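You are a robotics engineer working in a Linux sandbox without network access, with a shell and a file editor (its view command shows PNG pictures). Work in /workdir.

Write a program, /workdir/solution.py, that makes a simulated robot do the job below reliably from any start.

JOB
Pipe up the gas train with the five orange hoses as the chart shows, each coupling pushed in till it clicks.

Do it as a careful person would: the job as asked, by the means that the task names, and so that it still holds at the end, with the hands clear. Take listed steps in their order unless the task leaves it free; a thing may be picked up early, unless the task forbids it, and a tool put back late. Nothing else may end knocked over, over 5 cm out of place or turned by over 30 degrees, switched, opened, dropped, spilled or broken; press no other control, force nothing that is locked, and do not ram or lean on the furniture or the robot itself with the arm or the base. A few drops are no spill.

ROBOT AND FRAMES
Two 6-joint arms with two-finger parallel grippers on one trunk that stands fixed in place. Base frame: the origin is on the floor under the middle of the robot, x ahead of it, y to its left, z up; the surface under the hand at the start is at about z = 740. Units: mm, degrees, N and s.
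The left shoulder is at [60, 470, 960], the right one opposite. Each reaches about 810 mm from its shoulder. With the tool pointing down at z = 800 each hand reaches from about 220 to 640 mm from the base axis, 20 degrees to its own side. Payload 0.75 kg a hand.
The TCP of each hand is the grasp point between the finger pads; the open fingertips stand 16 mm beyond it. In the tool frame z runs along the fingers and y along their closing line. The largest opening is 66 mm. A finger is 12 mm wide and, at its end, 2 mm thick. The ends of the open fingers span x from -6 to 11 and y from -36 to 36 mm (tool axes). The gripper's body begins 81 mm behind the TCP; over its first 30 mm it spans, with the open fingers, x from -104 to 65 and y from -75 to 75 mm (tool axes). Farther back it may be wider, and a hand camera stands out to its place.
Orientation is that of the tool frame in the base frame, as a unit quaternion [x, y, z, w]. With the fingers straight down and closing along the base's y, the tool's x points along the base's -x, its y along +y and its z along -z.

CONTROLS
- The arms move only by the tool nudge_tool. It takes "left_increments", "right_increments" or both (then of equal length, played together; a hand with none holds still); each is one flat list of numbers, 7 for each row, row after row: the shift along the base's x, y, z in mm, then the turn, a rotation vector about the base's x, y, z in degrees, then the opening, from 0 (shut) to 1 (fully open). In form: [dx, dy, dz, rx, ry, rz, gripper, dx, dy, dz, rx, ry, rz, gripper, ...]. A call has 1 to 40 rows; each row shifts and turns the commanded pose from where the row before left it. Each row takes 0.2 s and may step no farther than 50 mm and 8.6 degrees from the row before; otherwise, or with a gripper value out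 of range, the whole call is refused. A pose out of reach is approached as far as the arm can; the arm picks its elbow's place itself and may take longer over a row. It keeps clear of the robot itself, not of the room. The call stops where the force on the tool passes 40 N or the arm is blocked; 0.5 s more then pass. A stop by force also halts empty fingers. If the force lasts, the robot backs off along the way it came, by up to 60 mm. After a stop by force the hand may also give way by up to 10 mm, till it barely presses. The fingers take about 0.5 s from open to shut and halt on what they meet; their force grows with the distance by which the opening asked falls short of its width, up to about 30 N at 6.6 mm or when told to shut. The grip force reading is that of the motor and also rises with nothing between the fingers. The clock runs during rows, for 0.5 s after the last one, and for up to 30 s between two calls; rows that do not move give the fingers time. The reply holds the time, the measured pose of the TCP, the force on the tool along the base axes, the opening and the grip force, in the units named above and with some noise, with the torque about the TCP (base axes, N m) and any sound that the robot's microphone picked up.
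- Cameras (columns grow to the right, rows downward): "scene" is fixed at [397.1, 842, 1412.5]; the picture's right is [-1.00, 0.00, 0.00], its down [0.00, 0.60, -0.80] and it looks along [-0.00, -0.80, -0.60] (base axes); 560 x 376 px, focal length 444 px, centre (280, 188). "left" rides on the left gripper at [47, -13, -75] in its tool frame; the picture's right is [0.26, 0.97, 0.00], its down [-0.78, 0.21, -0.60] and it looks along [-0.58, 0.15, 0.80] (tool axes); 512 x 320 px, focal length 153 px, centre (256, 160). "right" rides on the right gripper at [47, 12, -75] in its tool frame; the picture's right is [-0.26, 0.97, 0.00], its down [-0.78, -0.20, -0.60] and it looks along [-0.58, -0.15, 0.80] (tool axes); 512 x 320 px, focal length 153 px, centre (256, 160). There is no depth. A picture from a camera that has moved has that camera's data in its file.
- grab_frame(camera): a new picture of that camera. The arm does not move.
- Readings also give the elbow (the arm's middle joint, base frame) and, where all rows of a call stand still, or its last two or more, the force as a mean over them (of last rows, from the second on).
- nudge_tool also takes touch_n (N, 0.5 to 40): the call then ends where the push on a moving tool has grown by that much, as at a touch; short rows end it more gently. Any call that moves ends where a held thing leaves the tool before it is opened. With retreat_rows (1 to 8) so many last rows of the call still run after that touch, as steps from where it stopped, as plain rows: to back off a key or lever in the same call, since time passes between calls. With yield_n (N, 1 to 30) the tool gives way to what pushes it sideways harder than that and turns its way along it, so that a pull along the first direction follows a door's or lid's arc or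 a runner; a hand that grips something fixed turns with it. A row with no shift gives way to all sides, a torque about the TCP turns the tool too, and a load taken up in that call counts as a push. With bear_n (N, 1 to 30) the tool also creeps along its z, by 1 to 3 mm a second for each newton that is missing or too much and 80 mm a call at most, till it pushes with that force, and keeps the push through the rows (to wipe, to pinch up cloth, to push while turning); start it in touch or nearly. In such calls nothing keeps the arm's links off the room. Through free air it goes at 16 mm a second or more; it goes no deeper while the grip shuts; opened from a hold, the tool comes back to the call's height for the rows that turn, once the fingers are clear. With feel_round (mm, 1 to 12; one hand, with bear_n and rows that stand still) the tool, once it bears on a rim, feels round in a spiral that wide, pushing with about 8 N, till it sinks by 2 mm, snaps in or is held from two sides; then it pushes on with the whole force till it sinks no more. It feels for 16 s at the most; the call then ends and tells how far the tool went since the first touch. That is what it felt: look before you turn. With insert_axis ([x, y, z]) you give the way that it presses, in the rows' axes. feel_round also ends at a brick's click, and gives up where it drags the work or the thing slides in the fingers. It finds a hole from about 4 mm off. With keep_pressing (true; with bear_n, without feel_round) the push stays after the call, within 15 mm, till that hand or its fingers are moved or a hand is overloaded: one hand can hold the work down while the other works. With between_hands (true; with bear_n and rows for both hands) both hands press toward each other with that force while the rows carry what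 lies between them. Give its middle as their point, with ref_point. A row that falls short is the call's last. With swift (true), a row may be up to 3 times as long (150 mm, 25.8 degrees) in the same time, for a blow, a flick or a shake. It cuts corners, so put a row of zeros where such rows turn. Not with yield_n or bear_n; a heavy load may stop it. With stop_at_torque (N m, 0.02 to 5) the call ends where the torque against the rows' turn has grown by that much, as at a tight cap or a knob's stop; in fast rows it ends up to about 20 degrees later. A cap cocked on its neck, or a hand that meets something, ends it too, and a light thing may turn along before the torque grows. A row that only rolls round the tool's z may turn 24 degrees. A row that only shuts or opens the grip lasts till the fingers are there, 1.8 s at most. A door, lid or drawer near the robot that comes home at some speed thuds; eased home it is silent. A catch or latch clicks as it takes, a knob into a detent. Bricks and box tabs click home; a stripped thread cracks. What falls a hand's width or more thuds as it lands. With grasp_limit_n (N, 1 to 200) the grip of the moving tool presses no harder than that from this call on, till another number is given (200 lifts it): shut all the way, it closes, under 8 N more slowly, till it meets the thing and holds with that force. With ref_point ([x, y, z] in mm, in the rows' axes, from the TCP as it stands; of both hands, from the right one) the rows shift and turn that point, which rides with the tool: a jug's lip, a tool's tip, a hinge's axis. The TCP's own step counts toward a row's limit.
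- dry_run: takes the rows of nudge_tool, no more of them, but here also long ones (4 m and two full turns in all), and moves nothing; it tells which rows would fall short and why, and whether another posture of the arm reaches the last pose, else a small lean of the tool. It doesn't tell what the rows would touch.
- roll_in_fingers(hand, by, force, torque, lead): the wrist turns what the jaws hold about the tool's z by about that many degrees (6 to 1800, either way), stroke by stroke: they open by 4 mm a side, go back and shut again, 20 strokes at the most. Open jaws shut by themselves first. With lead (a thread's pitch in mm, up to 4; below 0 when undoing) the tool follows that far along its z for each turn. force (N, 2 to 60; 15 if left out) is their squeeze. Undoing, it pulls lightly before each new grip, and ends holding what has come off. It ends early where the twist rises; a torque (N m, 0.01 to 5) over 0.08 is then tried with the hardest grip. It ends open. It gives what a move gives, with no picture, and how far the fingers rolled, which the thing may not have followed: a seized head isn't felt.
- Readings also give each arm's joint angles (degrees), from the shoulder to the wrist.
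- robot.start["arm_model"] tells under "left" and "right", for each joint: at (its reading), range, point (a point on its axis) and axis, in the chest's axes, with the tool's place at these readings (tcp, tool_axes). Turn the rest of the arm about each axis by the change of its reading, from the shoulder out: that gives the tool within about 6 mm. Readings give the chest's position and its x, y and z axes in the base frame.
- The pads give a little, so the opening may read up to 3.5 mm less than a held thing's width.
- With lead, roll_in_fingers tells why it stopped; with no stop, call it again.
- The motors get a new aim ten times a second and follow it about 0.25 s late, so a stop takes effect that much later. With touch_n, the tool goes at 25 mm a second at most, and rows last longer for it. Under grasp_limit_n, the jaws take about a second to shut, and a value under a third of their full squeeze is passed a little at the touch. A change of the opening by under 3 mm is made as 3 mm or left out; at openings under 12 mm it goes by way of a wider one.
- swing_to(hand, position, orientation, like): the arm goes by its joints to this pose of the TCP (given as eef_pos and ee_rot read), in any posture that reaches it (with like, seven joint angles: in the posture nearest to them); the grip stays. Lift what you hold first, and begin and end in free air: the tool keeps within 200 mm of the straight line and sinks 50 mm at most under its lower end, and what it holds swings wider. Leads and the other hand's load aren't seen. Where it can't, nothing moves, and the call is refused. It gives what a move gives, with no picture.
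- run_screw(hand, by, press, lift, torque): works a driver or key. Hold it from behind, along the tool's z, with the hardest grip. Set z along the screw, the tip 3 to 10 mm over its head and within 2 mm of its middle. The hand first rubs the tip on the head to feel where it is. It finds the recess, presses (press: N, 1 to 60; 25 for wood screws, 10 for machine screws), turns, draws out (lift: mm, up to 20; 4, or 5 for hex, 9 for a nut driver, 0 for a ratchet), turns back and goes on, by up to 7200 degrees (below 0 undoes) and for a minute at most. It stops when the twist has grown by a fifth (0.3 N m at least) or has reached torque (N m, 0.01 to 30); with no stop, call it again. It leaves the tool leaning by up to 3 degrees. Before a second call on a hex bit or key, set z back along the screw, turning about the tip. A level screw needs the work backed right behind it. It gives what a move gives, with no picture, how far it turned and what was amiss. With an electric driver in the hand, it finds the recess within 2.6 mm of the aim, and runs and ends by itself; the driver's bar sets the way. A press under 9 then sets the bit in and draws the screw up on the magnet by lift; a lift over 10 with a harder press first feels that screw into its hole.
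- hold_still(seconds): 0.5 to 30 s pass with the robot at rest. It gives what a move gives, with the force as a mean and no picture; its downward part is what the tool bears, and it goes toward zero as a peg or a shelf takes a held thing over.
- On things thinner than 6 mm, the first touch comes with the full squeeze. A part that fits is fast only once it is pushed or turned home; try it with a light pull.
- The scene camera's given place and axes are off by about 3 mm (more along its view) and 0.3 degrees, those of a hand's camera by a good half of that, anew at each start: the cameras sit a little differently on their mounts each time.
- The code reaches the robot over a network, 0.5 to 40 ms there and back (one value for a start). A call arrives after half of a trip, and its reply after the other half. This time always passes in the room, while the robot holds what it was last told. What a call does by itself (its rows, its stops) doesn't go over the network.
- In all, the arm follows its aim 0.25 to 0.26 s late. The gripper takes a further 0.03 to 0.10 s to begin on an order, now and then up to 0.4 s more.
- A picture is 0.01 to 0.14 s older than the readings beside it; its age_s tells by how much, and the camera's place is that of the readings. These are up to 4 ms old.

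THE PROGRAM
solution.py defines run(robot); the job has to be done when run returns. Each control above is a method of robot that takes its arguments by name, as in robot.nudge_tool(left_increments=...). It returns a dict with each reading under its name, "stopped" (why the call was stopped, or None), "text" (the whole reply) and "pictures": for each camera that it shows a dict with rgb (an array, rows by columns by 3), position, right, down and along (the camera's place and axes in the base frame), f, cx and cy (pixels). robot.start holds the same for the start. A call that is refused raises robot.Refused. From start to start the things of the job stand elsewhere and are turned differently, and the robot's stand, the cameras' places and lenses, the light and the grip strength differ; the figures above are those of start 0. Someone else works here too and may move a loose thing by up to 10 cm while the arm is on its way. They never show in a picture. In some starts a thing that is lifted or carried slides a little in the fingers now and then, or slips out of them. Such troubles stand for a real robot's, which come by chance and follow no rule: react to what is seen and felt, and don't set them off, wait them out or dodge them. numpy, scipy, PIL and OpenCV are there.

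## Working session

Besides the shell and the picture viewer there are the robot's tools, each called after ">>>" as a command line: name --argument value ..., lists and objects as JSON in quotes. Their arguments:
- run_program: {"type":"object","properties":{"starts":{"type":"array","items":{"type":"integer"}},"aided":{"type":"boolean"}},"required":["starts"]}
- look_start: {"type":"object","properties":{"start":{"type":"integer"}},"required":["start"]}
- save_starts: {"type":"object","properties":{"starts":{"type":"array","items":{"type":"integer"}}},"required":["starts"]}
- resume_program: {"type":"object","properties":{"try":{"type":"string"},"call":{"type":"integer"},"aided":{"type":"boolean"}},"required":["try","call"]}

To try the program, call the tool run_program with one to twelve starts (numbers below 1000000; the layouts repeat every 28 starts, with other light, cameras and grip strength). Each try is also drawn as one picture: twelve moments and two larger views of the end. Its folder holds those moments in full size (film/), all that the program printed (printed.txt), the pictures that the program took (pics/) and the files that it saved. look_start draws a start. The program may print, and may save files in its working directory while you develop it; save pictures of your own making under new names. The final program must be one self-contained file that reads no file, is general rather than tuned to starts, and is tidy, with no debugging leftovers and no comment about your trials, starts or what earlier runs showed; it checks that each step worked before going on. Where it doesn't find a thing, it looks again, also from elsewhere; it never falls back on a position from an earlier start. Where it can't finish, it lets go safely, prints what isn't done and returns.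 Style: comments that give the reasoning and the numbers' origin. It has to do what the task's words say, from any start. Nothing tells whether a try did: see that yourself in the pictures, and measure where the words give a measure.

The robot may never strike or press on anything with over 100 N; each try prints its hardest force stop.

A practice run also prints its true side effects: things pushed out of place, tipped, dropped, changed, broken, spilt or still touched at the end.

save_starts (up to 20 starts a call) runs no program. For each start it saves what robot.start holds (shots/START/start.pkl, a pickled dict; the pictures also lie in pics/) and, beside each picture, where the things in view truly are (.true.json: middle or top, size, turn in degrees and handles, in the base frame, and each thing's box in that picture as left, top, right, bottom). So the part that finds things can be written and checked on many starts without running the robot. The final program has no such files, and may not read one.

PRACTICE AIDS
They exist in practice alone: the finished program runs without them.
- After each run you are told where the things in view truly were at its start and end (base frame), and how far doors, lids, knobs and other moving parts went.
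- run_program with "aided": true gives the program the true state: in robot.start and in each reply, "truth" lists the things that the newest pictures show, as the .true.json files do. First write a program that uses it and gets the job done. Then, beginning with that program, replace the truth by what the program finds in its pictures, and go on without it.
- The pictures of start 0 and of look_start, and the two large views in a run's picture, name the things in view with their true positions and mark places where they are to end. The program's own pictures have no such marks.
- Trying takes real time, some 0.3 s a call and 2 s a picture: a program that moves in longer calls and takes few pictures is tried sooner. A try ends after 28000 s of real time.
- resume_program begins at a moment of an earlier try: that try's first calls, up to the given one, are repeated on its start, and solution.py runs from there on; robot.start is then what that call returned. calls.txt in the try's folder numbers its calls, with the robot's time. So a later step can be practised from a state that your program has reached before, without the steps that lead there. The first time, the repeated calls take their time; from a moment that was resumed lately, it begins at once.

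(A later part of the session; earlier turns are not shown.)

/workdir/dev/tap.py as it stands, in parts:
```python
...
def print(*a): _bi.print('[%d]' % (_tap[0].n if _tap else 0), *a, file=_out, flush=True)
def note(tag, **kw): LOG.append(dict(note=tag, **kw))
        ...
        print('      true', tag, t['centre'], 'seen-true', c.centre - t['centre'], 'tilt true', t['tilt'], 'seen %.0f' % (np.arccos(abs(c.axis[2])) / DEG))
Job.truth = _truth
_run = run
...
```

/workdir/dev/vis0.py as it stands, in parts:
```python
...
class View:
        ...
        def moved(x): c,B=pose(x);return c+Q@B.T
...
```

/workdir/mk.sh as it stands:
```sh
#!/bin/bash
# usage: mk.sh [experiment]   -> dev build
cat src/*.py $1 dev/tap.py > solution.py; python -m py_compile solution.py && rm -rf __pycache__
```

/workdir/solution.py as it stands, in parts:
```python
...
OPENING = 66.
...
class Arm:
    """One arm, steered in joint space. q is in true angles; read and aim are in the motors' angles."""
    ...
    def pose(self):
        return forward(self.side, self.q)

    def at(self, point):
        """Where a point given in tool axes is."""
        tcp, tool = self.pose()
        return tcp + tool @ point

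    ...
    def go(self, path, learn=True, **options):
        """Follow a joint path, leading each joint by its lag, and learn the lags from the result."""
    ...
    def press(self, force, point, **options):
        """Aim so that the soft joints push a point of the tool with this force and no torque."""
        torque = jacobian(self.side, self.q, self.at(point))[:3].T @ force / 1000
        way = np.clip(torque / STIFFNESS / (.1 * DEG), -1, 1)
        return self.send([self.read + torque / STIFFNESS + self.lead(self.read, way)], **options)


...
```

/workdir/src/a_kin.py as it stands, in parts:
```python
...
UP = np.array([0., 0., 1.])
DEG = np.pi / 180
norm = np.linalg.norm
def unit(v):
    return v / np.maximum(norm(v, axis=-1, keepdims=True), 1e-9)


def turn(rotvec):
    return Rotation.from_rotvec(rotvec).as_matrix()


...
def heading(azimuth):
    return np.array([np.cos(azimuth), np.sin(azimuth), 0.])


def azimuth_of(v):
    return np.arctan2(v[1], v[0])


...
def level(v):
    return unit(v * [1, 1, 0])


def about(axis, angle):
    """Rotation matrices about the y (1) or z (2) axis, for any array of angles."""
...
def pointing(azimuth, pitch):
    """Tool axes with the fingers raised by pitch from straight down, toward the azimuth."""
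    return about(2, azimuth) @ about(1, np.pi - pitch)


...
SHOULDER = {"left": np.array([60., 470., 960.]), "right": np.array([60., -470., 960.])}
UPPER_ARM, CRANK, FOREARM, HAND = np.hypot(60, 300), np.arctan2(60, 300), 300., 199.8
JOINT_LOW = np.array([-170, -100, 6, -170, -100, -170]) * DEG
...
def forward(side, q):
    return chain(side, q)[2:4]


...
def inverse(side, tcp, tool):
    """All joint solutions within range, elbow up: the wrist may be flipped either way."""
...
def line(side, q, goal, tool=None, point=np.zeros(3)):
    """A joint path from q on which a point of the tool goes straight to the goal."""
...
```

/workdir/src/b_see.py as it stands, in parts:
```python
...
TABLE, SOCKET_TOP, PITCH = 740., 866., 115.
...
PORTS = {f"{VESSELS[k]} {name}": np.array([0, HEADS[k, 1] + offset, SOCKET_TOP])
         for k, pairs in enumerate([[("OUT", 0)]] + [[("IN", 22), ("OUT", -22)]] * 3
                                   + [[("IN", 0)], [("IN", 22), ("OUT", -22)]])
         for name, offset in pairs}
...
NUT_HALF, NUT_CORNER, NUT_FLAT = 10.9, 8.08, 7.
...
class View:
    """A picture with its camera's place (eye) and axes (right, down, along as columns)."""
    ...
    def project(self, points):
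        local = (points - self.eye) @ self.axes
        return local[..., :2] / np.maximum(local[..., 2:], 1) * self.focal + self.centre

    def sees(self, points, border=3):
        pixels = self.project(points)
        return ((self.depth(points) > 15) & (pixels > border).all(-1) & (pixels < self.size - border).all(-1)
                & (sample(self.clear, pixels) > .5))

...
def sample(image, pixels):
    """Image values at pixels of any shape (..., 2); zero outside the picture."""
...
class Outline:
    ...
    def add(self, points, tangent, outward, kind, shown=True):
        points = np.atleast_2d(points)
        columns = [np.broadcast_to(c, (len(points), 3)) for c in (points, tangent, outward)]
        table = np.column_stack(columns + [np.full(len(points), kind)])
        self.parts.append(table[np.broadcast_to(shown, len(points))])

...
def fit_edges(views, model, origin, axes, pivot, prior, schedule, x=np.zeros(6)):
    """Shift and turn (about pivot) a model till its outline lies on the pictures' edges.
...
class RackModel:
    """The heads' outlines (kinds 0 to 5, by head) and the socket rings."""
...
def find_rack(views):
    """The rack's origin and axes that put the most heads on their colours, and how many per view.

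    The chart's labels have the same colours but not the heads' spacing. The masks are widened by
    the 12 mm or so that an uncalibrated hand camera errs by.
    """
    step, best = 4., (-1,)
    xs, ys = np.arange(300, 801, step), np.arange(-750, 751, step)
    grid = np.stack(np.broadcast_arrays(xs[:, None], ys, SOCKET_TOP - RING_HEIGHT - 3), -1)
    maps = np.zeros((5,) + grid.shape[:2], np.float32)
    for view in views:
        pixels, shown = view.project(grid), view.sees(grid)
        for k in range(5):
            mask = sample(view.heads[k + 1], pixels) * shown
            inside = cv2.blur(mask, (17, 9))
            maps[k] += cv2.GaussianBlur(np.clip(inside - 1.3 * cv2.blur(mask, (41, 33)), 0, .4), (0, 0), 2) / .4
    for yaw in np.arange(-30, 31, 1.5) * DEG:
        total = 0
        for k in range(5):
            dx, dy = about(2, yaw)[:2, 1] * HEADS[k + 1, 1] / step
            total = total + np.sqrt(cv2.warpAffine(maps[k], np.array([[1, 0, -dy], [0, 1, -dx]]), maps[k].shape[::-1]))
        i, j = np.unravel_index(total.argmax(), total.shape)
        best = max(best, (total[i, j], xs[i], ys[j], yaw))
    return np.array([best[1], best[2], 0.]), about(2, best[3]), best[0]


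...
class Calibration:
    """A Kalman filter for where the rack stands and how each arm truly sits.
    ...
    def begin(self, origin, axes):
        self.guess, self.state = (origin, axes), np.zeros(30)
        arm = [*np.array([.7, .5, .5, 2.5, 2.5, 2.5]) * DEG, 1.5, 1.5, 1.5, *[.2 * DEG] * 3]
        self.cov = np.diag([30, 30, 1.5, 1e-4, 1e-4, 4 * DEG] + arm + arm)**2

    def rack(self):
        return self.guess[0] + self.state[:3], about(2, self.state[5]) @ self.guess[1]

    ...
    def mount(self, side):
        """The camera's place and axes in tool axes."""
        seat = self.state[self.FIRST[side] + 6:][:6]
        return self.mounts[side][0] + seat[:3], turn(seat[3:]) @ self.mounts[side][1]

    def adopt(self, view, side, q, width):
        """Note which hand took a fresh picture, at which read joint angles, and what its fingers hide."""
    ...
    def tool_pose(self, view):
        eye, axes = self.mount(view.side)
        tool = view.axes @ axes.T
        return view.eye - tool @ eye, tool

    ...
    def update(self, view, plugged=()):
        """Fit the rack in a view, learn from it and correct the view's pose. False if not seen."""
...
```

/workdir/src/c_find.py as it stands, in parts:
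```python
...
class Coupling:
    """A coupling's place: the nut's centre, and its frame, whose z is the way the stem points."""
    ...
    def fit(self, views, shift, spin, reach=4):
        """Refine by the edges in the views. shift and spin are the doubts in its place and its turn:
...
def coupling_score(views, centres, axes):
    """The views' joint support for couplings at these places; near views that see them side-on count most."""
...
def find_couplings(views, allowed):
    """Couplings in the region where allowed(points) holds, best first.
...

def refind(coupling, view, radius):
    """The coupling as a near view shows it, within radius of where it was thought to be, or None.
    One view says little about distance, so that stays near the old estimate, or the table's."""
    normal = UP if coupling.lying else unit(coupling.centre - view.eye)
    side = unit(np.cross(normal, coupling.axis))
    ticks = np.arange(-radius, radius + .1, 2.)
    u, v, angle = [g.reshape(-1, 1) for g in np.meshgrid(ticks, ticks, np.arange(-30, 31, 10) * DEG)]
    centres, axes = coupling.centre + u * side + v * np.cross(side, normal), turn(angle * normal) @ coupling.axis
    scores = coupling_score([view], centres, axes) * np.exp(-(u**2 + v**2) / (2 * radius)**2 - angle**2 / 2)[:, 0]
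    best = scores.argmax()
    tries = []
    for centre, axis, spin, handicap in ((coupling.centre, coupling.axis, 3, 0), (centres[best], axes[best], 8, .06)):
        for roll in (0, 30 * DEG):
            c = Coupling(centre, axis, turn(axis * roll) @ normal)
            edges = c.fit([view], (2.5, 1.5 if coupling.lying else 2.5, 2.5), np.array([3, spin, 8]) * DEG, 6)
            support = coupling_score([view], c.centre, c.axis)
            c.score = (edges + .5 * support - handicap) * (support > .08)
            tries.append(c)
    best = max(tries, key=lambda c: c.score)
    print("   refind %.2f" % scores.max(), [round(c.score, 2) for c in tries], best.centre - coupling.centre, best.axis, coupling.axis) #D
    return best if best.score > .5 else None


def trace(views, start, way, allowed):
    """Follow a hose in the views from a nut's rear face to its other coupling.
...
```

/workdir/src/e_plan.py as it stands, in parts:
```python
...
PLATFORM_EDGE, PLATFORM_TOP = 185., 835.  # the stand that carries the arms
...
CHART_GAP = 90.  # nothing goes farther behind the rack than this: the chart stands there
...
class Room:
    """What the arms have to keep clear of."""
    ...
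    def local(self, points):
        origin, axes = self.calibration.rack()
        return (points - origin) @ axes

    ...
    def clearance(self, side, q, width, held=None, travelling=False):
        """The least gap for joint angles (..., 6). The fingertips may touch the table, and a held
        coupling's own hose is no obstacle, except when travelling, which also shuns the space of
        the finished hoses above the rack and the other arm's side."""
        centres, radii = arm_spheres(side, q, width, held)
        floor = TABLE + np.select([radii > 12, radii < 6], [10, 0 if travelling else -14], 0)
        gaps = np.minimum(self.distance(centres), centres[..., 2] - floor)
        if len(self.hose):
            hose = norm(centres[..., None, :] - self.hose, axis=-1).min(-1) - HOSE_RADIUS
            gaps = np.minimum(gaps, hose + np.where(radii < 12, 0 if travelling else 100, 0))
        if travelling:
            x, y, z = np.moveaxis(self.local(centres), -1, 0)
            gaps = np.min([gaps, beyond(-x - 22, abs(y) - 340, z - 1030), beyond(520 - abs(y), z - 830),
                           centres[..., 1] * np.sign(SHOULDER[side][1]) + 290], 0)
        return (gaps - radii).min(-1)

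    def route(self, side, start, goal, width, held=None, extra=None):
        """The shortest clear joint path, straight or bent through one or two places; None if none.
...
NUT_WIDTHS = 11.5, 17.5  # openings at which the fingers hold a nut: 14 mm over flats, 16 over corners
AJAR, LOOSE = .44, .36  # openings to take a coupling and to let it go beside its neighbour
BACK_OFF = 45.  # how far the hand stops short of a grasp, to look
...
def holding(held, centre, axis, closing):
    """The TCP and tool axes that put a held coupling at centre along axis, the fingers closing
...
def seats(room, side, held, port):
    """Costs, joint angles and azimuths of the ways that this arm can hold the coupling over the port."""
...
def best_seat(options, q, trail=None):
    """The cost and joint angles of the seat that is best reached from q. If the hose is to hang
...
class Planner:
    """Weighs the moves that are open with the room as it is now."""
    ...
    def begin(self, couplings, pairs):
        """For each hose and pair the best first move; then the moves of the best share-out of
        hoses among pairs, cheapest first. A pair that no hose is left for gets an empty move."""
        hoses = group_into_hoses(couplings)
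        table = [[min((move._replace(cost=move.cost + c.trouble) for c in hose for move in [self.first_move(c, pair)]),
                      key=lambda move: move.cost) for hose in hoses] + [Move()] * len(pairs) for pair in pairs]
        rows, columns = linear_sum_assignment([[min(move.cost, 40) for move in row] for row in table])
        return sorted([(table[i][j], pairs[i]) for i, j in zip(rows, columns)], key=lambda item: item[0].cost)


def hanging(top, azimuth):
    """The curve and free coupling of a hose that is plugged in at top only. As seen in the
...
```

View /workdir/start0/pics/000_scene.png

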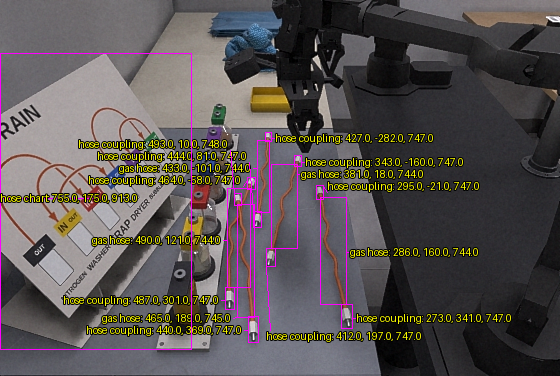

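```bash
cd /workdir && cp src/f_job.py dev/f_job_old.py && cat > src/f_job.py <<'EOF'


# ---------------------------------------------------------------- moving and looking

class Trouble(Exception):
    """A step did not work; the job looks again and goes on from what it sees."""


class Body:
    """Both arms and the cameras. One arm works at a time, while the other waits at its side."""

    def __init__(self, robot):
        self.robot, self.calibration = robot, Calibration(robot.start)
        self.room = Room(self.calibration)
        self.arms = {side: Arm(robot, side, self.calibration) for side in SHOULDER}
        self.arm = self.arms["right"]

    def picture(self, arm):
        view = View(self.robot.grab_frame(camera=arm.side)["pictures"][arm.side])
        self.calibration.adopt(view, arm.side, arm.read, arm.width)
        return view

    def look(self):
        """The working hand's view, lined up with the rack where that shows."""
        view = self.picture(self.arm)
        view.pinned = self.calibration.update(view, self.room.plugged)
        note("view", eye=view.eye, axes=view.axes, pinned=view.pinned, clear=view.clear > .5, rack=self.calibration.rack(), q=self.arm.q) #D
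        return view

    def scene(self):
        """The fixed camera's view, lined up with the rack."""
        view = View(self.robot.grab_frame(camera="scene")["pictures"]["scene"])
        origin, axes = self.calibration.rack()
        x = fit_edges([view], RackModel(self.room.plugged), origin, axes, view.eye, np.diag([6] * 3 + [.3 * DEG] * 3)**2,
                      [(9, 4), (6, 2.5), (4, 1.5), (3, .8)])[0]
        view.eye, view.axes = view.eye - x[:3], turn(-x[3:]) @ view.axes
        note("view", eye=view.eye, axes=view.axes, pinned=True, clear=view.clear > .5, rack=self.calibration.rack()) #D
        return view

    def travel(self, goal, held=None, extra=None, **options):
        """Take the working arm to these joint angles, round what is in the way."""
        arm = self.arm
        path = self.room.route(arm.side, arm.q, goal, max(arm.width, options.get("grip", 0) * OPENING), held, extra)
        if path is None:
            raise Trouble("there is no clear way")
        if not arm.go(path, **options):
            raise Trouble("the arm was stopped on its way")

    def posture(self, side, tcp, azimuth, pitch):
        """Joint angles that put the empty hand there (angles in degrees), or None."""
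        options = [q for q in inverse(side, np.array(tcp, float), pointing(azimuth * DEG, pitch * DEG))
                   if self.room.clearance(side, q, OPENING, travelling=True) > 8]
        return min(options, key=lambda q: abs(q - self.arms[side].q).sum() + abs(q[3]), default=None)

    def park(self):
        s = OUTWARD[self.arm.side]
        for place in ([310, s * 400, 1070], [260, s * 430, 1130]):
            q = self.posture(self.arm.side, place, -s * 30, 20)
            if q is not None:
                return self.travel(q, grip=1., pace=45.)

    def use(self, side):
        if side != self.arm.side:
            self.park()
            self.arm = self.arms[side]
        return self.arm

    def looks_from(self, stations, sides=None):
        """A view from each station (place, azimuth, pitch) that an arm can get to."""
        views = []
        for station in stations:
            for side in sides or sorted(self.arms, key=lambda side: side != self.arm.side):
                q = self.posture(side, *station)
                if q is not None:
                    self.use(side)
                    self.travel(q, grip=1., pace=45.)
                    views.append(self.look())
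                    break
        return views

    def calibrate(self):
        """Find the rack, then look at it from varied postures till both arms know where they are."""
        for height, pitch in ((1080, 22), (1130, 10), (1040, 35)):
            views = []
            for side in sorted(self.arms, key=lambda side: -OUTWARD[side] * self.arms[side].pose()[0][1]):
                arm, s = self.arms[side], OUTWARD[side]
                options = inverse(side, np.array([320, s * 230, height]), pointing(-s * 15 * DEG, pitch * DEG))
                arm.swing(min(options, key=lambda q: abs(q - arm.q).sum()))
                views.append(self.picture(arm))
            scene = View(self.robot.grab_frame(camera="scene")["pictures"]["scene"])
            self.calibration.begin(*find_rack(views + [scene]))
            if all([self.calibration.update(view) for view in views]):
                break
            print("rack not found", self.calibration.rack(), [v.fit for v in views]) #D
        else:
            raise Trouble("the rack was not found")
        for side, s in OUTWARD.items():
            x, y = self.calibration.rack()[0][:2]
            views = self.looks_from([([x - 150, y + s * 290, 980], -s * 40, 30), ([x - 90, s * 170, 935], s * 10, 55),
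                                     ([x - 170, s * 110, 1010], s * 15, 22)], [side])
            print("rack", self.calibration.rack()[0], [np.round(v.fit, 2).tolist() for v in views]) #D
            if sum(view.pinned for view in views) < 2:
                raise Trouble("the rack does not show as expected")
EOF
cat > src/g_plug.py <<'EOF'


# ---------------------------------------------------------------- one coupling

class Fitter(Body):
    """Takes a coupling, carries it to a socket and pushes it home."""

    def __init__(self, robot):
        super().__init__(robot)
        self.held = None  # the coupling in tool axes, as last seen in free air
        self.taken_at = None  # the joint angles at which the fingers shut
        self.clicked = set()

    def pick(self, coupling, grasp):
        """Take the coupling, looking again on the way: it may have been moved."""
        arm, held = self.use(grasp.side), grasp.held
        tcp, tool = forward(arm.side, grasp.q)
        self.travel(line(arm.side, grasp.q, tcp - tool[:, 2] * BACK_OFF)[-1], grip=AJAR, rest=2)
        for back, radius in ((12, 24), (0, 8), (0, 6)):
            view = self.look()
            self.calibration.place(view)
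            seen = refind(coupling, view, radius)
            if seen is None and back:
                raise Trouble("the coupling is not where it was")
            coupling = seen or coupling  # close up, the fingers' shadow may hide it
            self.truth("pick", coupling) #D
            tool = holding(held, coupling.centre, coupling.axis, tool[:, 1])[1]
            if norm(arm.at(held.centre) - coupling.centre) < 2:
                break
            if not arm.move(coupling.centre - tool[:, 2] * back, tool, held.centre, None if back else 1.5, pace=20.):
                raise Trouble("the hand was stopped while reaching")
        arm.fingers(0.)
        self.held, self.taken_at = held, arm.q
        print("   closed", arm.width) #D
        self.check_grip()

    def check_grip(self):
        if not NUT_WIDTHS[0] < self.arm.width < NUT_WIDTHS[1]:
            raise Trouble("the nut is not between the fingers")

    def see_held(self, view, free=True):
        """The coupling in tool axes as the view shows it; it may have slid or swung between the pads.
        Near the socket its edges run into the ring's, so there only a plain change is believed."""
        self.check_grip()
        tcp, tool = self.calibration.tool_pose(view)
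        tries = []
        for slide, swing in ((None, 0), (0, 0), (5, 0), (-5, 0), (0, 14), (0, -14), (10, 0), (-10, 0)):
            axis = about(1, swing * DEG) @ self.held.axis
            c = Coupling(tcp + tool @ (self.held.centre + axis * (slide or 0)), tool @ axis, tool[:, 1])
            if slide is None:
                c.score = c.fit([view], (.2, .6, .5), np.array([1.5, .5, 3]) * DEG, 3) + (-1 if free else .08)
            else:
                c.score = c.fit([view], (2, 1.5, 3), np.array([2, 4, 4]) * DEG, 6) - .03 * bool(slide or swing)
            tries.append(c)
        seen = max(tries, key=lambda c: c.score)
        found = Coupling((seen.centre - tcp) @ tool, seen.axis @ tool, np.array([0, 1., 0]))
        self.truth("held", seen) #D
        print("   held", tries.index(seen), [round(c.score, 2) for c in tries], found.centre, "slant %.1f side %.1f" % (np.arctan2(found.axis[0], found.axis[2]) / DEG, found.axis[1] / DEG)) #D
        note("held", centre=seen.centre, frame=seen.frame) #D
        if seen.score < .35:
            raise Trouble("the coupling does not show in the hand")
        if seen is not tries[0]:
            self.held = found
        return found

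    def carry(self, port, trail=None, anchor=None):
        """Bring the held coupling upright over the port. trail is the azimuth in which the hose
        should hang, anchor the port that holds its other end."""
        arm, room, tcp = self.arm, self.room, self.arm.pose()[0]
        back = -self.calibration.rack()[1][:, 0]
        if not arm.move(tcp + UP * (40 if anchor else 70) + back * np.clip(room.local(tcp)[0] + 130, 0, 40), pace=25.):
            raise Trouble("the hose is caught")
        held = self.see_held(self.look())
        q = best_seat(seats(room, arm.side, held, port), arm.q, trail)[1]
        if q is None:
            raise Trouble("the port cannot be reached with this grip")
        top, tool = room.port(port), forward(arm.side, q)[1]
        before = line(arm.side, q, top + UP * 32 + back * 65, point=held.tip)[-1]
        print("   seat az %.0f" % (azimuth_of(tool[:, 2]) / DEG), q / DEG, "from", arm.q / DEG) #D

        def strain(paths):
            """A cost for going high, or farther from the anchor than the hose allows with ease."""
            tcp = forward(arm.side, paths)[0]
            tight = np.maximum(norm(tcp - room.port(anchor) - UP * 35, axis=-1) - 270, 0) if anchor else 0
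            return 3 * (tight + np.maximum(tcp[..., 2] - 1000, 0)).sum(-1)

        if trail is not None:
            # Held high and leaning, the coupling lets its hose fall over to that side.
            lean = turn(np.cross(UP, heading(trail)) * 26 * DEG)
            self.travel(line(arm.side, before, top + UP * 70 + back * 100, lean @ tool, held.tip)[-1], held, strain, pace=25., rest=3)
        self.travel(before, held, strain, pace=25., rest=2)
        held = self.see_held(self.look())
        if not arm.move(top + UP * 10, self.upright(held), held.tip, pace=15.):
            raise Trouble("the hand was stopped near the port")

    def upright(self, held):
        """The tool axes, near the present ones, at which the held coupling points straight down."""
        tool = self.arm.pose()[1]
        return turn(np.cross(tool @ held.axis, -UP)) @ tool

    def line_up(self, port):
        """Steer the stem to 3 mm over the socket, seeing both in one picture. Returns the coupling in
        tool axes, and where the arm's readings put its tip when that is in the socket's mouth."""
        arm = self.arm
        for _ in range(6):
            view = self.look()
            tcp, tool = self.calibration.tool_pose(view)
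            held = self.see_held(view, free=(tcp + tool @ self.held.tip)[2] > self.room.port(port)[2] + 6)
            miss = tcp + tool @ held.tip - self.room.port(port)
            mouth, tilt = arm.at(held.tip) - miss, norm((tool @ held.axis)[:2])
            az = azimuth_of(tool[:, 2]); print("   sight", view.pinned, np.round(view.fit, 2), "miss", miss @ about(2, az), "tilt", (tool @ held.axis @ about(2, az))[:2] / DEG, "fk-seen", arm.pose()[0] - tcp) #D
            if norm(miss[:2]) < 2 and 1 < miss[2] < 5 and tilt < 3 * DEG:
                return held, mouth
            if not arm.move(mouth + UP * 3, self.upright(held), held.tip, .7, pace=10.):
                break
        raise Trouble("the stem could not be lined up")

    def feel_for_bore(self, held, mouth):
        """Set the stem down on the likeliest spots till it sinks in. The camera looks nearly level,
        so its aim is good to 0.6 mm across the line of sight, but only to 2 mm along it."""
        arm, tool = self.arm, self.upright(held)
        frame = about(2, azimuth_of(mouth - arm.at(self.calibration.mount(arm.side)[0])))
        spots = np.mgrid[-7:7.1:.25, -2.5:2.6:.25, 0:1].reshape(3, -1).T
        chance = np.exp(-.5 * ((spots / [2.2, .6, 1])**2).sum(1))
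        for _ in range(9):
            spot = mouth + frame @ spots[chance.argmax()]
            arm.move(spot + UP * 2.5, tool, held.tip, .5, pace=6.)
            arm.move(spot - UP * 3, tool, held.tip, pace=3., learn=False)
            landed = (arm.at(held.tip) - mouth) @ frame
            arm.press(-UP * 4, held.tip, rest=2)
            print("   spot", spots[chance.argmax()][:2], "landed", landed, "pressed", (arm.at(held.tip) - mouth) @ frame, arm.force) #D
            if (mouth - arm.at(held.tip))[2] > 2:
                arm.press(-UP * 5, held.tip, rest=2)
                print("      again", (arm.at(held.tip) - mouth) @ frame, arm.force) #D
                if (mouth - arm.at(held.tip))[2] > 4:
                    return True
            self.check_grip()
            chance *= 1 - .95 * np.exp(-(norm((spots - landed)[:, :2], axis=1) / 1.3)**4)
            arm.move(arm.at(held.tip) + UP * 4, tool, held.tip, pace=6., learn=False)
        return False

    def push(self, port, held, mouth):
        """Push harder step by step till the latch clicks. A call would be stopped at 40 N, and the
        stem is 13.3 mm long: past that and the joints' give, it is the fingers that slide."""
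        arm, arm.heard = self.arm, ""
        for force in (6, 7, 9, 11, 13, 15, 17, 19, 21, 23, 25, 27):
            arm.press(-UP * force, held.tip, rest=2)
            print("   push", force, (arm.at(held.tip) - mouth), arm.force, arm.heard) #D
            if "snap" in arm.heard or "click" in arm.heard:
                self.clicked.add(port)
                break
            if arm.stopped or norm(arm.force) > 34 or (mouth - arm.at(held.tip))[2] > 18:
                break
        arm.press(np.zeros(3), held.tip)

    def let_go(self):
        """Open and draw back from a socket, level at first so as to leave the coupling alone."""
        arm = self.arm
        tcp, tool = arm.pose()
        arm.fingers(LOOSE)
        self.held = None
        arm.move(tcp - level(tool[:, 2]) * 35 + UP * 8, pace=15.)
        arm.move(arm.pose()[0] - level(tool[:, 2]) * 30 - self.calibration.rack()[1][:, 0] * 30 + UP * 15, pace=25.)

    def plug(self, move, anchor=None):
        self.pick(move.coupling, move.grasp)
        self.room.hose = self.room.hose[:0]
        self.carry(move.port, move.trail, anchor)
        for _ in range(3):
            held, mouth = self.line_up(move.port)
            if self.feel_for_bore(held, mouth):
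                break
            self.arm.move(mouth + UP * 10, None, held.tip, pace=10.)
        else:
            raise Trouble("the socket's bore was not found")
        self.room.plugged.add(move.port)
        self.push(move.port, held, mouth)
        self.let_go()

    def put_down(self):
        """After trouble: lay what is still held where it was taken, open and draw back."""
        arm = self.arm
        if self.held is not None and arm.width > 2 and norm(arm.pose()[0] - forward(arm.side, self.taken_at)[0]) > 15:
            tcp, tool = forward(arm.side, self.taken_at)
            arm.move(arm.pose()[0] + UP * 15, pace=15.)
            path = self.room.route(arm.side, arm.q, line(arm.side, self.taken_at, tcp + UP * 50)[-1], arm.width, self.held)
            if path is not None and arm.go(path, pace=25.):
                arm.move(tcp + UP * 8, tool, pace=15., touch_n=12)
        if arm.grip < 1:
            arm.fingers(AJAR)
            tcp, tool = arm.pose()
            arm.move(tcp - tool[:, 2] * BACK_OFF + UP * 10, pace=20.)
        self.held = None
EOF
cat > src/h_job.py <<'EOF'


# ---------------------------------------------------------------- the job

PAIRS = [("NITROGEN OUT", "TRAP IN"), ("TRAP OUT", "WASHER IN"), ("WASHER OUT", "DRYER IN"),
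         ("DRYER OUT", "FLASK IN"), ("FLASK OUT", "BUBBLER IN")]


class Job(Fitter):
    """Decides what comes next. A hose is finished before another is begun, so that there is never
    a doubt which loose coupling belongs to it."""

    def __init__(self, robot):
        super().__init__(robot)
        self.failed_at = []  # where couplings lay when a move with them went wrong
        self.setbacks = 0

    def on_bench(self, points):
        """Where a loose coupling can be: not on the stand, the chart or a socket."""
        x, y, z = np.moveaxis(self.room.local(points), -1, 0)
        seated = (abs(x) < 15) & (z > SOCKET_TOP - 10)
        return (points[..., 0] > PLATFORM_EDGE) & (x < CHART_GAP) & (abs(y) < 620) & (z < 960) & ~seated

    def survey(self, again):
        """Views of the table from above, two by each hand; from other places if it is not the first try."""
        views, shift = [], self.room.random.uniform(-50, 50, 3) * [.6, 1, .6] * again
        for side in sorted(self.arms, key=lambda side: side != self.arm.side):
            s = OUTWARD[side]
            views += self.looks_from([([330, s * 170, 1050] + shift, 0, 0), ([370, s * 200, 1040] + shift, 0, 18)], [side])
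        return views

    def first_end(self, pairs):
        """Find the loose hoses and choose the move that begins the next one."""
        views = self.survey(self.setbacks > 0)
        couplings = [c for c in find_couplings(views, self.on_bench) if c.score > .35]
        for c in couplings:
            c.trouble = awkwardness(c, couplings, views) + 2 * sum(norm(c.centre - at) < 20 for at in self.failed_at)
        print("found", [(c.centre.round().tolist(), round(c.score, 2), round(c.trouble, 1)) for c in couplings]) #D
        move = Planner(self.room).begin(couplings, pairs)
        if move.grasp is None:
            raise Trouble("no loose coupling is seen within reach")
        return move

    def free_end(self, anchor, port):
        """Follow the hose that hangs from anchor to its loose end, and choose how to take that."""
        room, top = self.room, self.room.port(anchor)
        middle = room.hose[len(room.hose) // 2] if len(room.hose) else top
        x, y, t = top[0], middle[1], np.sign(middle[1] - top[1] + .1)
        shift = room.random.uniform(-40, 40, 3) * (self.setbacks > 0)
        views = []
        for stations in ([([x - 230, y - t * 150, 960], t * 40, 40), ([x - 240, y, 1060], 0, 25), ([x - 230, y + t * 100, 1000], -t * 25, 35)],
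                         [([x - 170, y + t * 220, 1060], -t * 50, 20), ([x - 130, y, 1130], 0, 0), ([x - 170, y - t * 260, 1060], t * 50, 20)]):
            views += self.looks_from([(place + shift, azimuth, pitch) for place, azimuth, pitch in stations]) + [self.scene()]
            curve, end, quality = trace(views, top + UP * 2 * NUT_HALF, UP, lambda points: points[..., 2] < 2000)
            print("traced q %.2f score %.2f" % (quality, end.score), len(views), end.centre, end.axis, "dist %.0f az %.0f" % (norm((end.centre - top)[:2]), azimuth_of(end.centre - top) / DEG)) #D
            note("traced", curve=curve, count=len(views), top=top) #D
            self.truth("end", end) #D
            if quality > .6 and end.score > .35:
                break
        else:
            raise Trouble("the hose's loose end was not found")
        room.hose = curve
        move = Planner(room).move(end, port)
        if move.grasp is None:
            raise Trouble("the hose's loose end is out of reach")
        return move

    def step(self, pairs):
        """Plug in one more coupling."""
        begun = [pair for pair in pairs if self.room.plugged & set(pair)]
        anchor = None
        if begun:
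            anchor, port = sorted(begun[0], key=lambda port: port not in self.room.plugged)
            move = self.free_end(anchor, port)
        else:
            move = self.first_end(pairs)
        print("MOVE", move.port, move.grasp.side, "cost %.1f" % move.cost, move.coupling.centre, move.coupling.axis, move.trail and round(move.trail / DEG), move.grasp.q / DEG) #D
        self.failed_at.append(move.coupling.centre)
        self.plug(move, anchor)
        self.failed_at.pop()
        view = self.look() #D
        print("SEATED", move.port, move.port in self.clicked, standing([view], self.room.port(move.port))) #D
        if anchor is None:
            self.room.hose = hanging(self.room.port(move.port), move.trail)[0]

    def pipe_up(self):
        self.calibrate()
        while self.setbacks < 4:
            pairs = [pair for pair in PAIRS if not self.room.plugged >= set(pair)]
            if not pairs:
                return
            try:
                self.step(pairs)
                self.setbacks = 0
            except Trouble as trouble:
                print("Looking again:", trouble)
                self.setbacks += 1
                self.put_down()


def run(robot):
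    job = Job(robot)
    try:
        job.pipe_up()
        job.park()
    except (Trouble, robot.Refused) as trouble:
        print("Stopped:", trouble)
    for port in PORTS:
        if port not in job.clicked:
            print("Not done:", port)
EOF
python - <<'EOF'
import re
def sub(f,a,b):
    s=open(f).read(); assert s.count(a)==1,(f,a,s.count(a)); open(f,'w').write(s.replace(a,b))
sub('src/a_kin.py','UPPER_ARM, CRANK, FOREARM, HAND =','OUTWARD = {"left": 1, "right": -1}\nUPPER_ARM, CRANK, FOREARM, HAND =')
sub('src/b_see.py','return np.array([best[1], best[2], 0.]), about(2, best[3]), best[0]','return np.array([best[1], best[2], 0.]), about(2, best[3])')
sub('src/b_see.py',"that put the most heads on their colours, and how many per view.","that put the most heads on their colours.")
sub('src/e_plan.py','centres[..., 1] * np.sign(SHOULDER[side][1]) + 290','centres[..., 1] * OUTWARD[side] + 290')
sub('src/e_plan.py','''        """For each hose and pair the best first move; then the moves of the best share-out of
        hoses among pairs, cheapest first. A pair that no hose is left for gets an empty move."""''','''        """Share out the hoses among the pairs so that all first moves are easy; returns the easiest."""''')
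sub('src/e_plan.py','''        return sorted([(table[i][j], pairs[i]) for i, j in zip(rows, columns)], key=lambda item: item[0].cost)''','''        return min((table[i][j] for i, j in zip(rows, columns)), key=lambda move: move.cost)''')
sub('src/c_find.py','''def refind(coupling, view, radius):''','''def awkwardness(coupling, couplings, views):
    """A cost for a doubtful coupling, and for a hose or nut where the fingers would come down."""
    across = unit(np.cross(coupling.axis, UP))
    fingers = coupling.centre - UP * 2 + [a * coupling.axis + b * across for a in (-12, -4, 4) for b in (-17, -12, 12, 17)]
    shown = np.array([view.sees(fingers) for view in views])
    orange = (shown * [sample(view.orange, view.project(fingers)) for view in views]).sum(0) / (shown.sum(0) + .5)
    crowded = any(norm(fingers - c.centre, axis=1).min() < 13 for c in couplings if c is not coupling and c.lying)
    return 4 * orange.max() + 3 * crowded + 4 * (not coupling.lying) + 6 * max(.7 - coupling.score, 0)


def standing(views, top):
    """How high the nut stands over the socket at top, and how well the views bear that out."""
    tries = []
    for gap in (0, 4, 8):
        for roll in (0, 20, 40):
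            c = Coupling(top + UP * (NUT_HALF + gap), -UP, heading(roll * DEG))
            edges = c.fit(views, (.7, .7, 2), np.array([2, 2, 10]) * DEG, 4)
            tries.append((edges, c.centre[2] - NUT_HALF - top[2], coupling_score(views, c.centre, c.axis)))
    return np.round(max(tries), 2)


def refind(coupling, view, radius):''')
sub('dev/tap.py','Job.truth = _truth','Body.truth = _truth')
EOF
./mk.sh && wc solution.py
```

```text
 1595 11105 83793 solution.py
```

>>> run_program --starts '[0,1,2,3]' --aided true

```text
start 0: the program ran to its end; ended at 831 s after 576 calls; force stops 2, the hardest at 61 N; side effects: none; picture: runs/015_start0/film.png
truly, at the start (base frame, mm): gas hose middle [286.0, 160.0, 744.0]; hose coupling middle [273.0, 341.0, 747.0], turned 3.0 degrees; hose coupling middle [295.0, -21.0, 747.0], turned -177.0 degrees; gas hose middle [381.0, 18.0, 744.0]; hose coupling middle [412.0, 197.0, 747.0], turned -10.0 degrees; hose coupling middle [343.0, -160.0, 747.0], turned 168.0 degrees; gas hose middle [490.0, 121.0, 744.0]; hose coupling middle [487.0, 301.0, 747.0], turned 5.0 degrees; hose coupling middle [464.0, -58.0, 747.0], turned 169.0 degrees; gas hose middle [433.0, -101.0, 744.0]; hose coupling middle [444.0, 81.0, 747.0], turned -5.0 degrees; hose coupling middle [427.0, -282.0, 747.0], turned 180.0 degrees; gas hose middle [465.0, 189.0, 745.0]; hose coupling middle [440.0, 369.0, 747.0], turned 6.0 degrees; hose coupling middle [493.0, 10.0, 748.0], turned -169.0 degrees; hose chart middle [755.0, 175.0, 913.0], turned -107.0 degrees
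truly, at the end (base frame, mm): gas hose middle [553.0, 120.0, 967.0]; hose coupling middle [553.0, 211.0, 882.0], turned 123.0 degrees; hose coupling middle [555.0, 25.0, 877.0], turned 130.0 degrees; gas hose middle [560.0, 176.0, 968.0]; hose coupling middle [555.0, 255.0, 877.0], turned 95.0 degrees; hose coupling middle [555.0, 95.0, 877.0], turned 138.0 degrees; gas hose middle [490.0, 121.0, 744.0]; hose coupling middle [487.0, 301.0, 747.0], turned 5.0 degrees; hose coupling middle [465.0, -59.0, 747.0], turned 169.0 degrees; gas hose middle [542.0, 232.0, 961.0]; hose coupling middle [555.0, 140.0, 877.0], turned 54.0 degrees; hose coupling middle [554.0, 345.0, 884.0], turned 78.0 degrees; hose chart middle [755.0, 175.0, 913.0], turned -107.0 degrees; sealing ring middle [335.0, 620.0, 746.0], turned -90.0 degrees; reactor lid middle [505.0, 605.0, 760.0], turned -90.0 degrees
real 786 s, in calls 755 s, 576 calls, sim 831

start 1: the program ran to its end; ended at 560 s after 438 calls; force stops 0; side effects: none; picture: runs/015_start1/film.png
truly, at the start (base frame, mm): gas hose middle [279.0, 209.0, 744.0]; hose coupling middle [266.0, 390.0, 747.0], turned 3.0 degrees; hose coupling middle [288.0, 28.0, 747.0], turned -177.0 degrees; gas hose middle [423.0, 7.0, 744.0]; hose coupling middle [403.0, 187.0, 747.0], turned 8.0 degrees; hose coupling middle [429.0, -174.0, 747.0], turned -179.0 degrees; gas hose middle [326.0, 119.0, 744.0]; hose coupling middle [358.0, 298.0, 747.0], turned -11.0 degrees; hose coupling middle [291.0, -59.0, 747.0], turned 169.0 degrees; gas hose middle [407.0, 0.0, 747.0]; hose coupling middle [441.0, 178.0, 748.0], turned -11.0 degrees; hose coupling middle [370.0, -178.0, 747.0], turned 169.0 degrees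; gas hose middle [463.0, 167.0, 744.0]; hose coupling middle [459.0, 348.0, 747.0], turned 1.0 degrees; hose coupling middle [464.0, -15.0, 747.0], turned -179.0 degrees; hose chart middle [763.0, -70.0, 913.0], turned -92.0 degrees
truly, at the end (base frame, mm): gas hose middle [279.0, 209.0, 744.0]; hose coupling middle [266.0, 390.0, 747.0], turned 3.0 degrees; hose coupling middle [288.0, 28.0, 747.0], turned -177.0 degrees; gas hose middle [423.0, 7.0, 744.0]; hose coupling middle [403.0, 187.0, 747.0], turned 8.0 degrees; hose coupling middle [429.0, -174.0, 747.0], turned -179.0 degrees; gas hose middle [545.0, 240.0, 959.0]; hose coupling middle [554.0, 348.0, 877.0], turned 68.0 degrees; gas hose middle [554.0, -116.0, 968.0]; hose coupling middle [555.0, -19.0, 883.0], turned 24.0 degrees; hose coupling middle [554.0, -205.0, 878.0], turned 71.0 degrees; gas hose middle [463.0, 167.0, 744.0]; hose coupling middle [459.0, 348.0, 747.0], turned 1.0 degrees; hose coupling middle [464.0, -15.0, 747.0], turned -179.0 degrees; hose chart middle [763.0, -70.0, 913.0], turned -92.0 degrees; yellow tray middle [400.0, -505.0, 757.0], turned -90.0 degrees
real 449 s, in calls 434 s, 438 calls, sim 560

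start 2: the program ran to its end; ended at 302 s after 242 calls; force stops 0; side effects: none; picture: runs/015_start2/film.png
truly, at the start (base frame, mm): gas hose middle [289.0, 203.0, 744.0]; hose coupling middle [276.0, 384.0, 747.0], turned 3.0 degrees; hose coupling middle [298.0, 22.0, 747.0], turned -177.0 degrees; gas hose middle [318.0, 6.0, 744.0]; hose coupling middle [313.0, 188.0, 747.0], turned 1.0 degrees; hose coupling middle [320.0, -175.0, 747.0], turned -179.0 degrees; gas hose middle [371.0, 207.0, 744.0]; hose coupling middle [394.0, 387.0, 747.0], turned -8.0 degrees; hose coupling middle [346.0, 27.0, 747.0], turned 172.0 degrees; gas hose middle [426.0, 0.0, 745.0]; hose coupling middle [472.0, 176.0, 747.0], turned -17.0 degrees; hose coupling middle [393.0, -178.0, 747.0], turned 174.0 degrees; gas hose middle [451.0, 143.0, 744.0]; hose coupling middle [407.0, 319.0, 747.0], turned 13.0 degrees; hose coupling middle [491.0, -34.0, 747.0], turned -167.0 degrees; hose chart middle [767.0, 20.0, 913.0], turned -92.0 degrees
truly, at the end (base frame, mm): gas hose middle [556.0, 172.0, 968.0]; hose coupling middle [555.0, 255.0, 877.0], turned 61.0 degrees; hose coupling middle [555.0, 96.0, 877.0], turned 46.0 degrees; gas hose middle [318.0, 7.0, 744.0]; hose coupling middle [313.0, 188.0, 747.0], turned 1.0 degrees; hose coupling middle [320.0, -175.0, 747.0], turned -179.0 degrees; gas hose middle [371.0, 207.0, 744.0]; hose coupling middle [394.0, 387.0, 747.0], turned -8.0 degrees; hose coupling middle [346.0, 27.0, 747.0], turned 172.0 degrees; gas hose middle [534.0, 128.0, 895.0]; hose coupling middle [505.0, 222.0, 763.0], turned 72.0 degrees; hose coupling middle [555.0, 25.0, 877.0], turned 130.0 degrees; gas hose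 middle [450.0, 143.0, 744.0]; hose coupling middle [406.0, 319.0, 747.0], turned 13.0 degrees; hose coupling middle [491.0, -34.0, 747.0], turned -167.0 degrees; yellow tray middle [400.0, -505.0, 757.0], turned -90.0 degrees
real 243 s, in calls 228 s, 242 calls, sim 302

start 3: the program ran to its end; ended at 157 s after 124 calls; force stops 0; side effects: none; picture: runs/015_start3/film.png
truly, at the start (base frame, mm): gas hose middle [239.0, 52.0, 744.0]; hose coupling middle [260.0, 233.0, 747.0], turned -7.0 degrees; hose coupling middle [214.0, -128.0, 747.0], turned 173.0 degrees; gas hose middle [272.0, -241.0, 744.0]; hose coupling middle [259.0, -59.0, 747.0], turned 4.0 degrees; hose coupling middle [282.0, -422.0, 747.0], turned -176.0 degrees; gas hose middle [401.0, -81.0, 744.0]; hose coupling middle [378.0, 99.0, 747.0], turned 7.0 degrees; hose coupling middle [421.0, -262.0, 747.0], turned -173.0 degrees; gas hose middle [375.0, -183.0, 744.0]; hose coupling middle [375.0, -1.0, 747.0], turned 0.0 degrees; hose coupling middle [372.0, -364.0, 747.0], turned 180.0 degrees; gas hose middle [324.0, -30.0, 744.0]; hose coupling middle [337.0, 151.0, 747.0], turned -4.0 degrees; hose coupling middle [309.0, -211.0, 747.0], turned 176.0 degrees; hose chart middle [712.0, -187.0, 913.0], turned -75.0 degrees
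truly, at the end (base frame, mm): gas hose middle [239.0, 52.0, 744.0]; hose coupling middle [260.0, 233.0, 747.0], turned -7.0 degrees; hose coupling middle [214.0, -128.0, 747.0], turned 173.0 degrees; gas hose middle [272.0, -241.0, 744.0]; hose coupling middle [259.0, -59.0, 747.0], turned 4.0 degrees; hose coupling middle [282.0, -422.0, 747.0], turned -176.0 degrees; gas hose middle [401.0, -81.0, 744.0]; hose coupling middle [378.0, 99.0, 747.0], turned 7.0 degrees; hose coupling middle [421.0, -262.0, 747.0], turned -173.0 degrees; gas hose middle [375.0, -183.0, 744.0]; hose coupling middle [375.0, -1.0, 747.0], turned 0.0 degrees; hose coupling middle [372.0, -364.0, 747.0], turned 180.0 degrees; gas hose middle [465.0, -36.0, 898.0]; hose coupling middle [504.0, 60.0, 877.0], turned 50.0 degrees; hose coupling middle [409.0, -111.0, 767.0], turned 93.0 degrees; sealing ring middle [285.0, 470.0, 746.0], turned -90.0 degrees
real 116 s, in calls 106 s, 124 calls, sim 157
```

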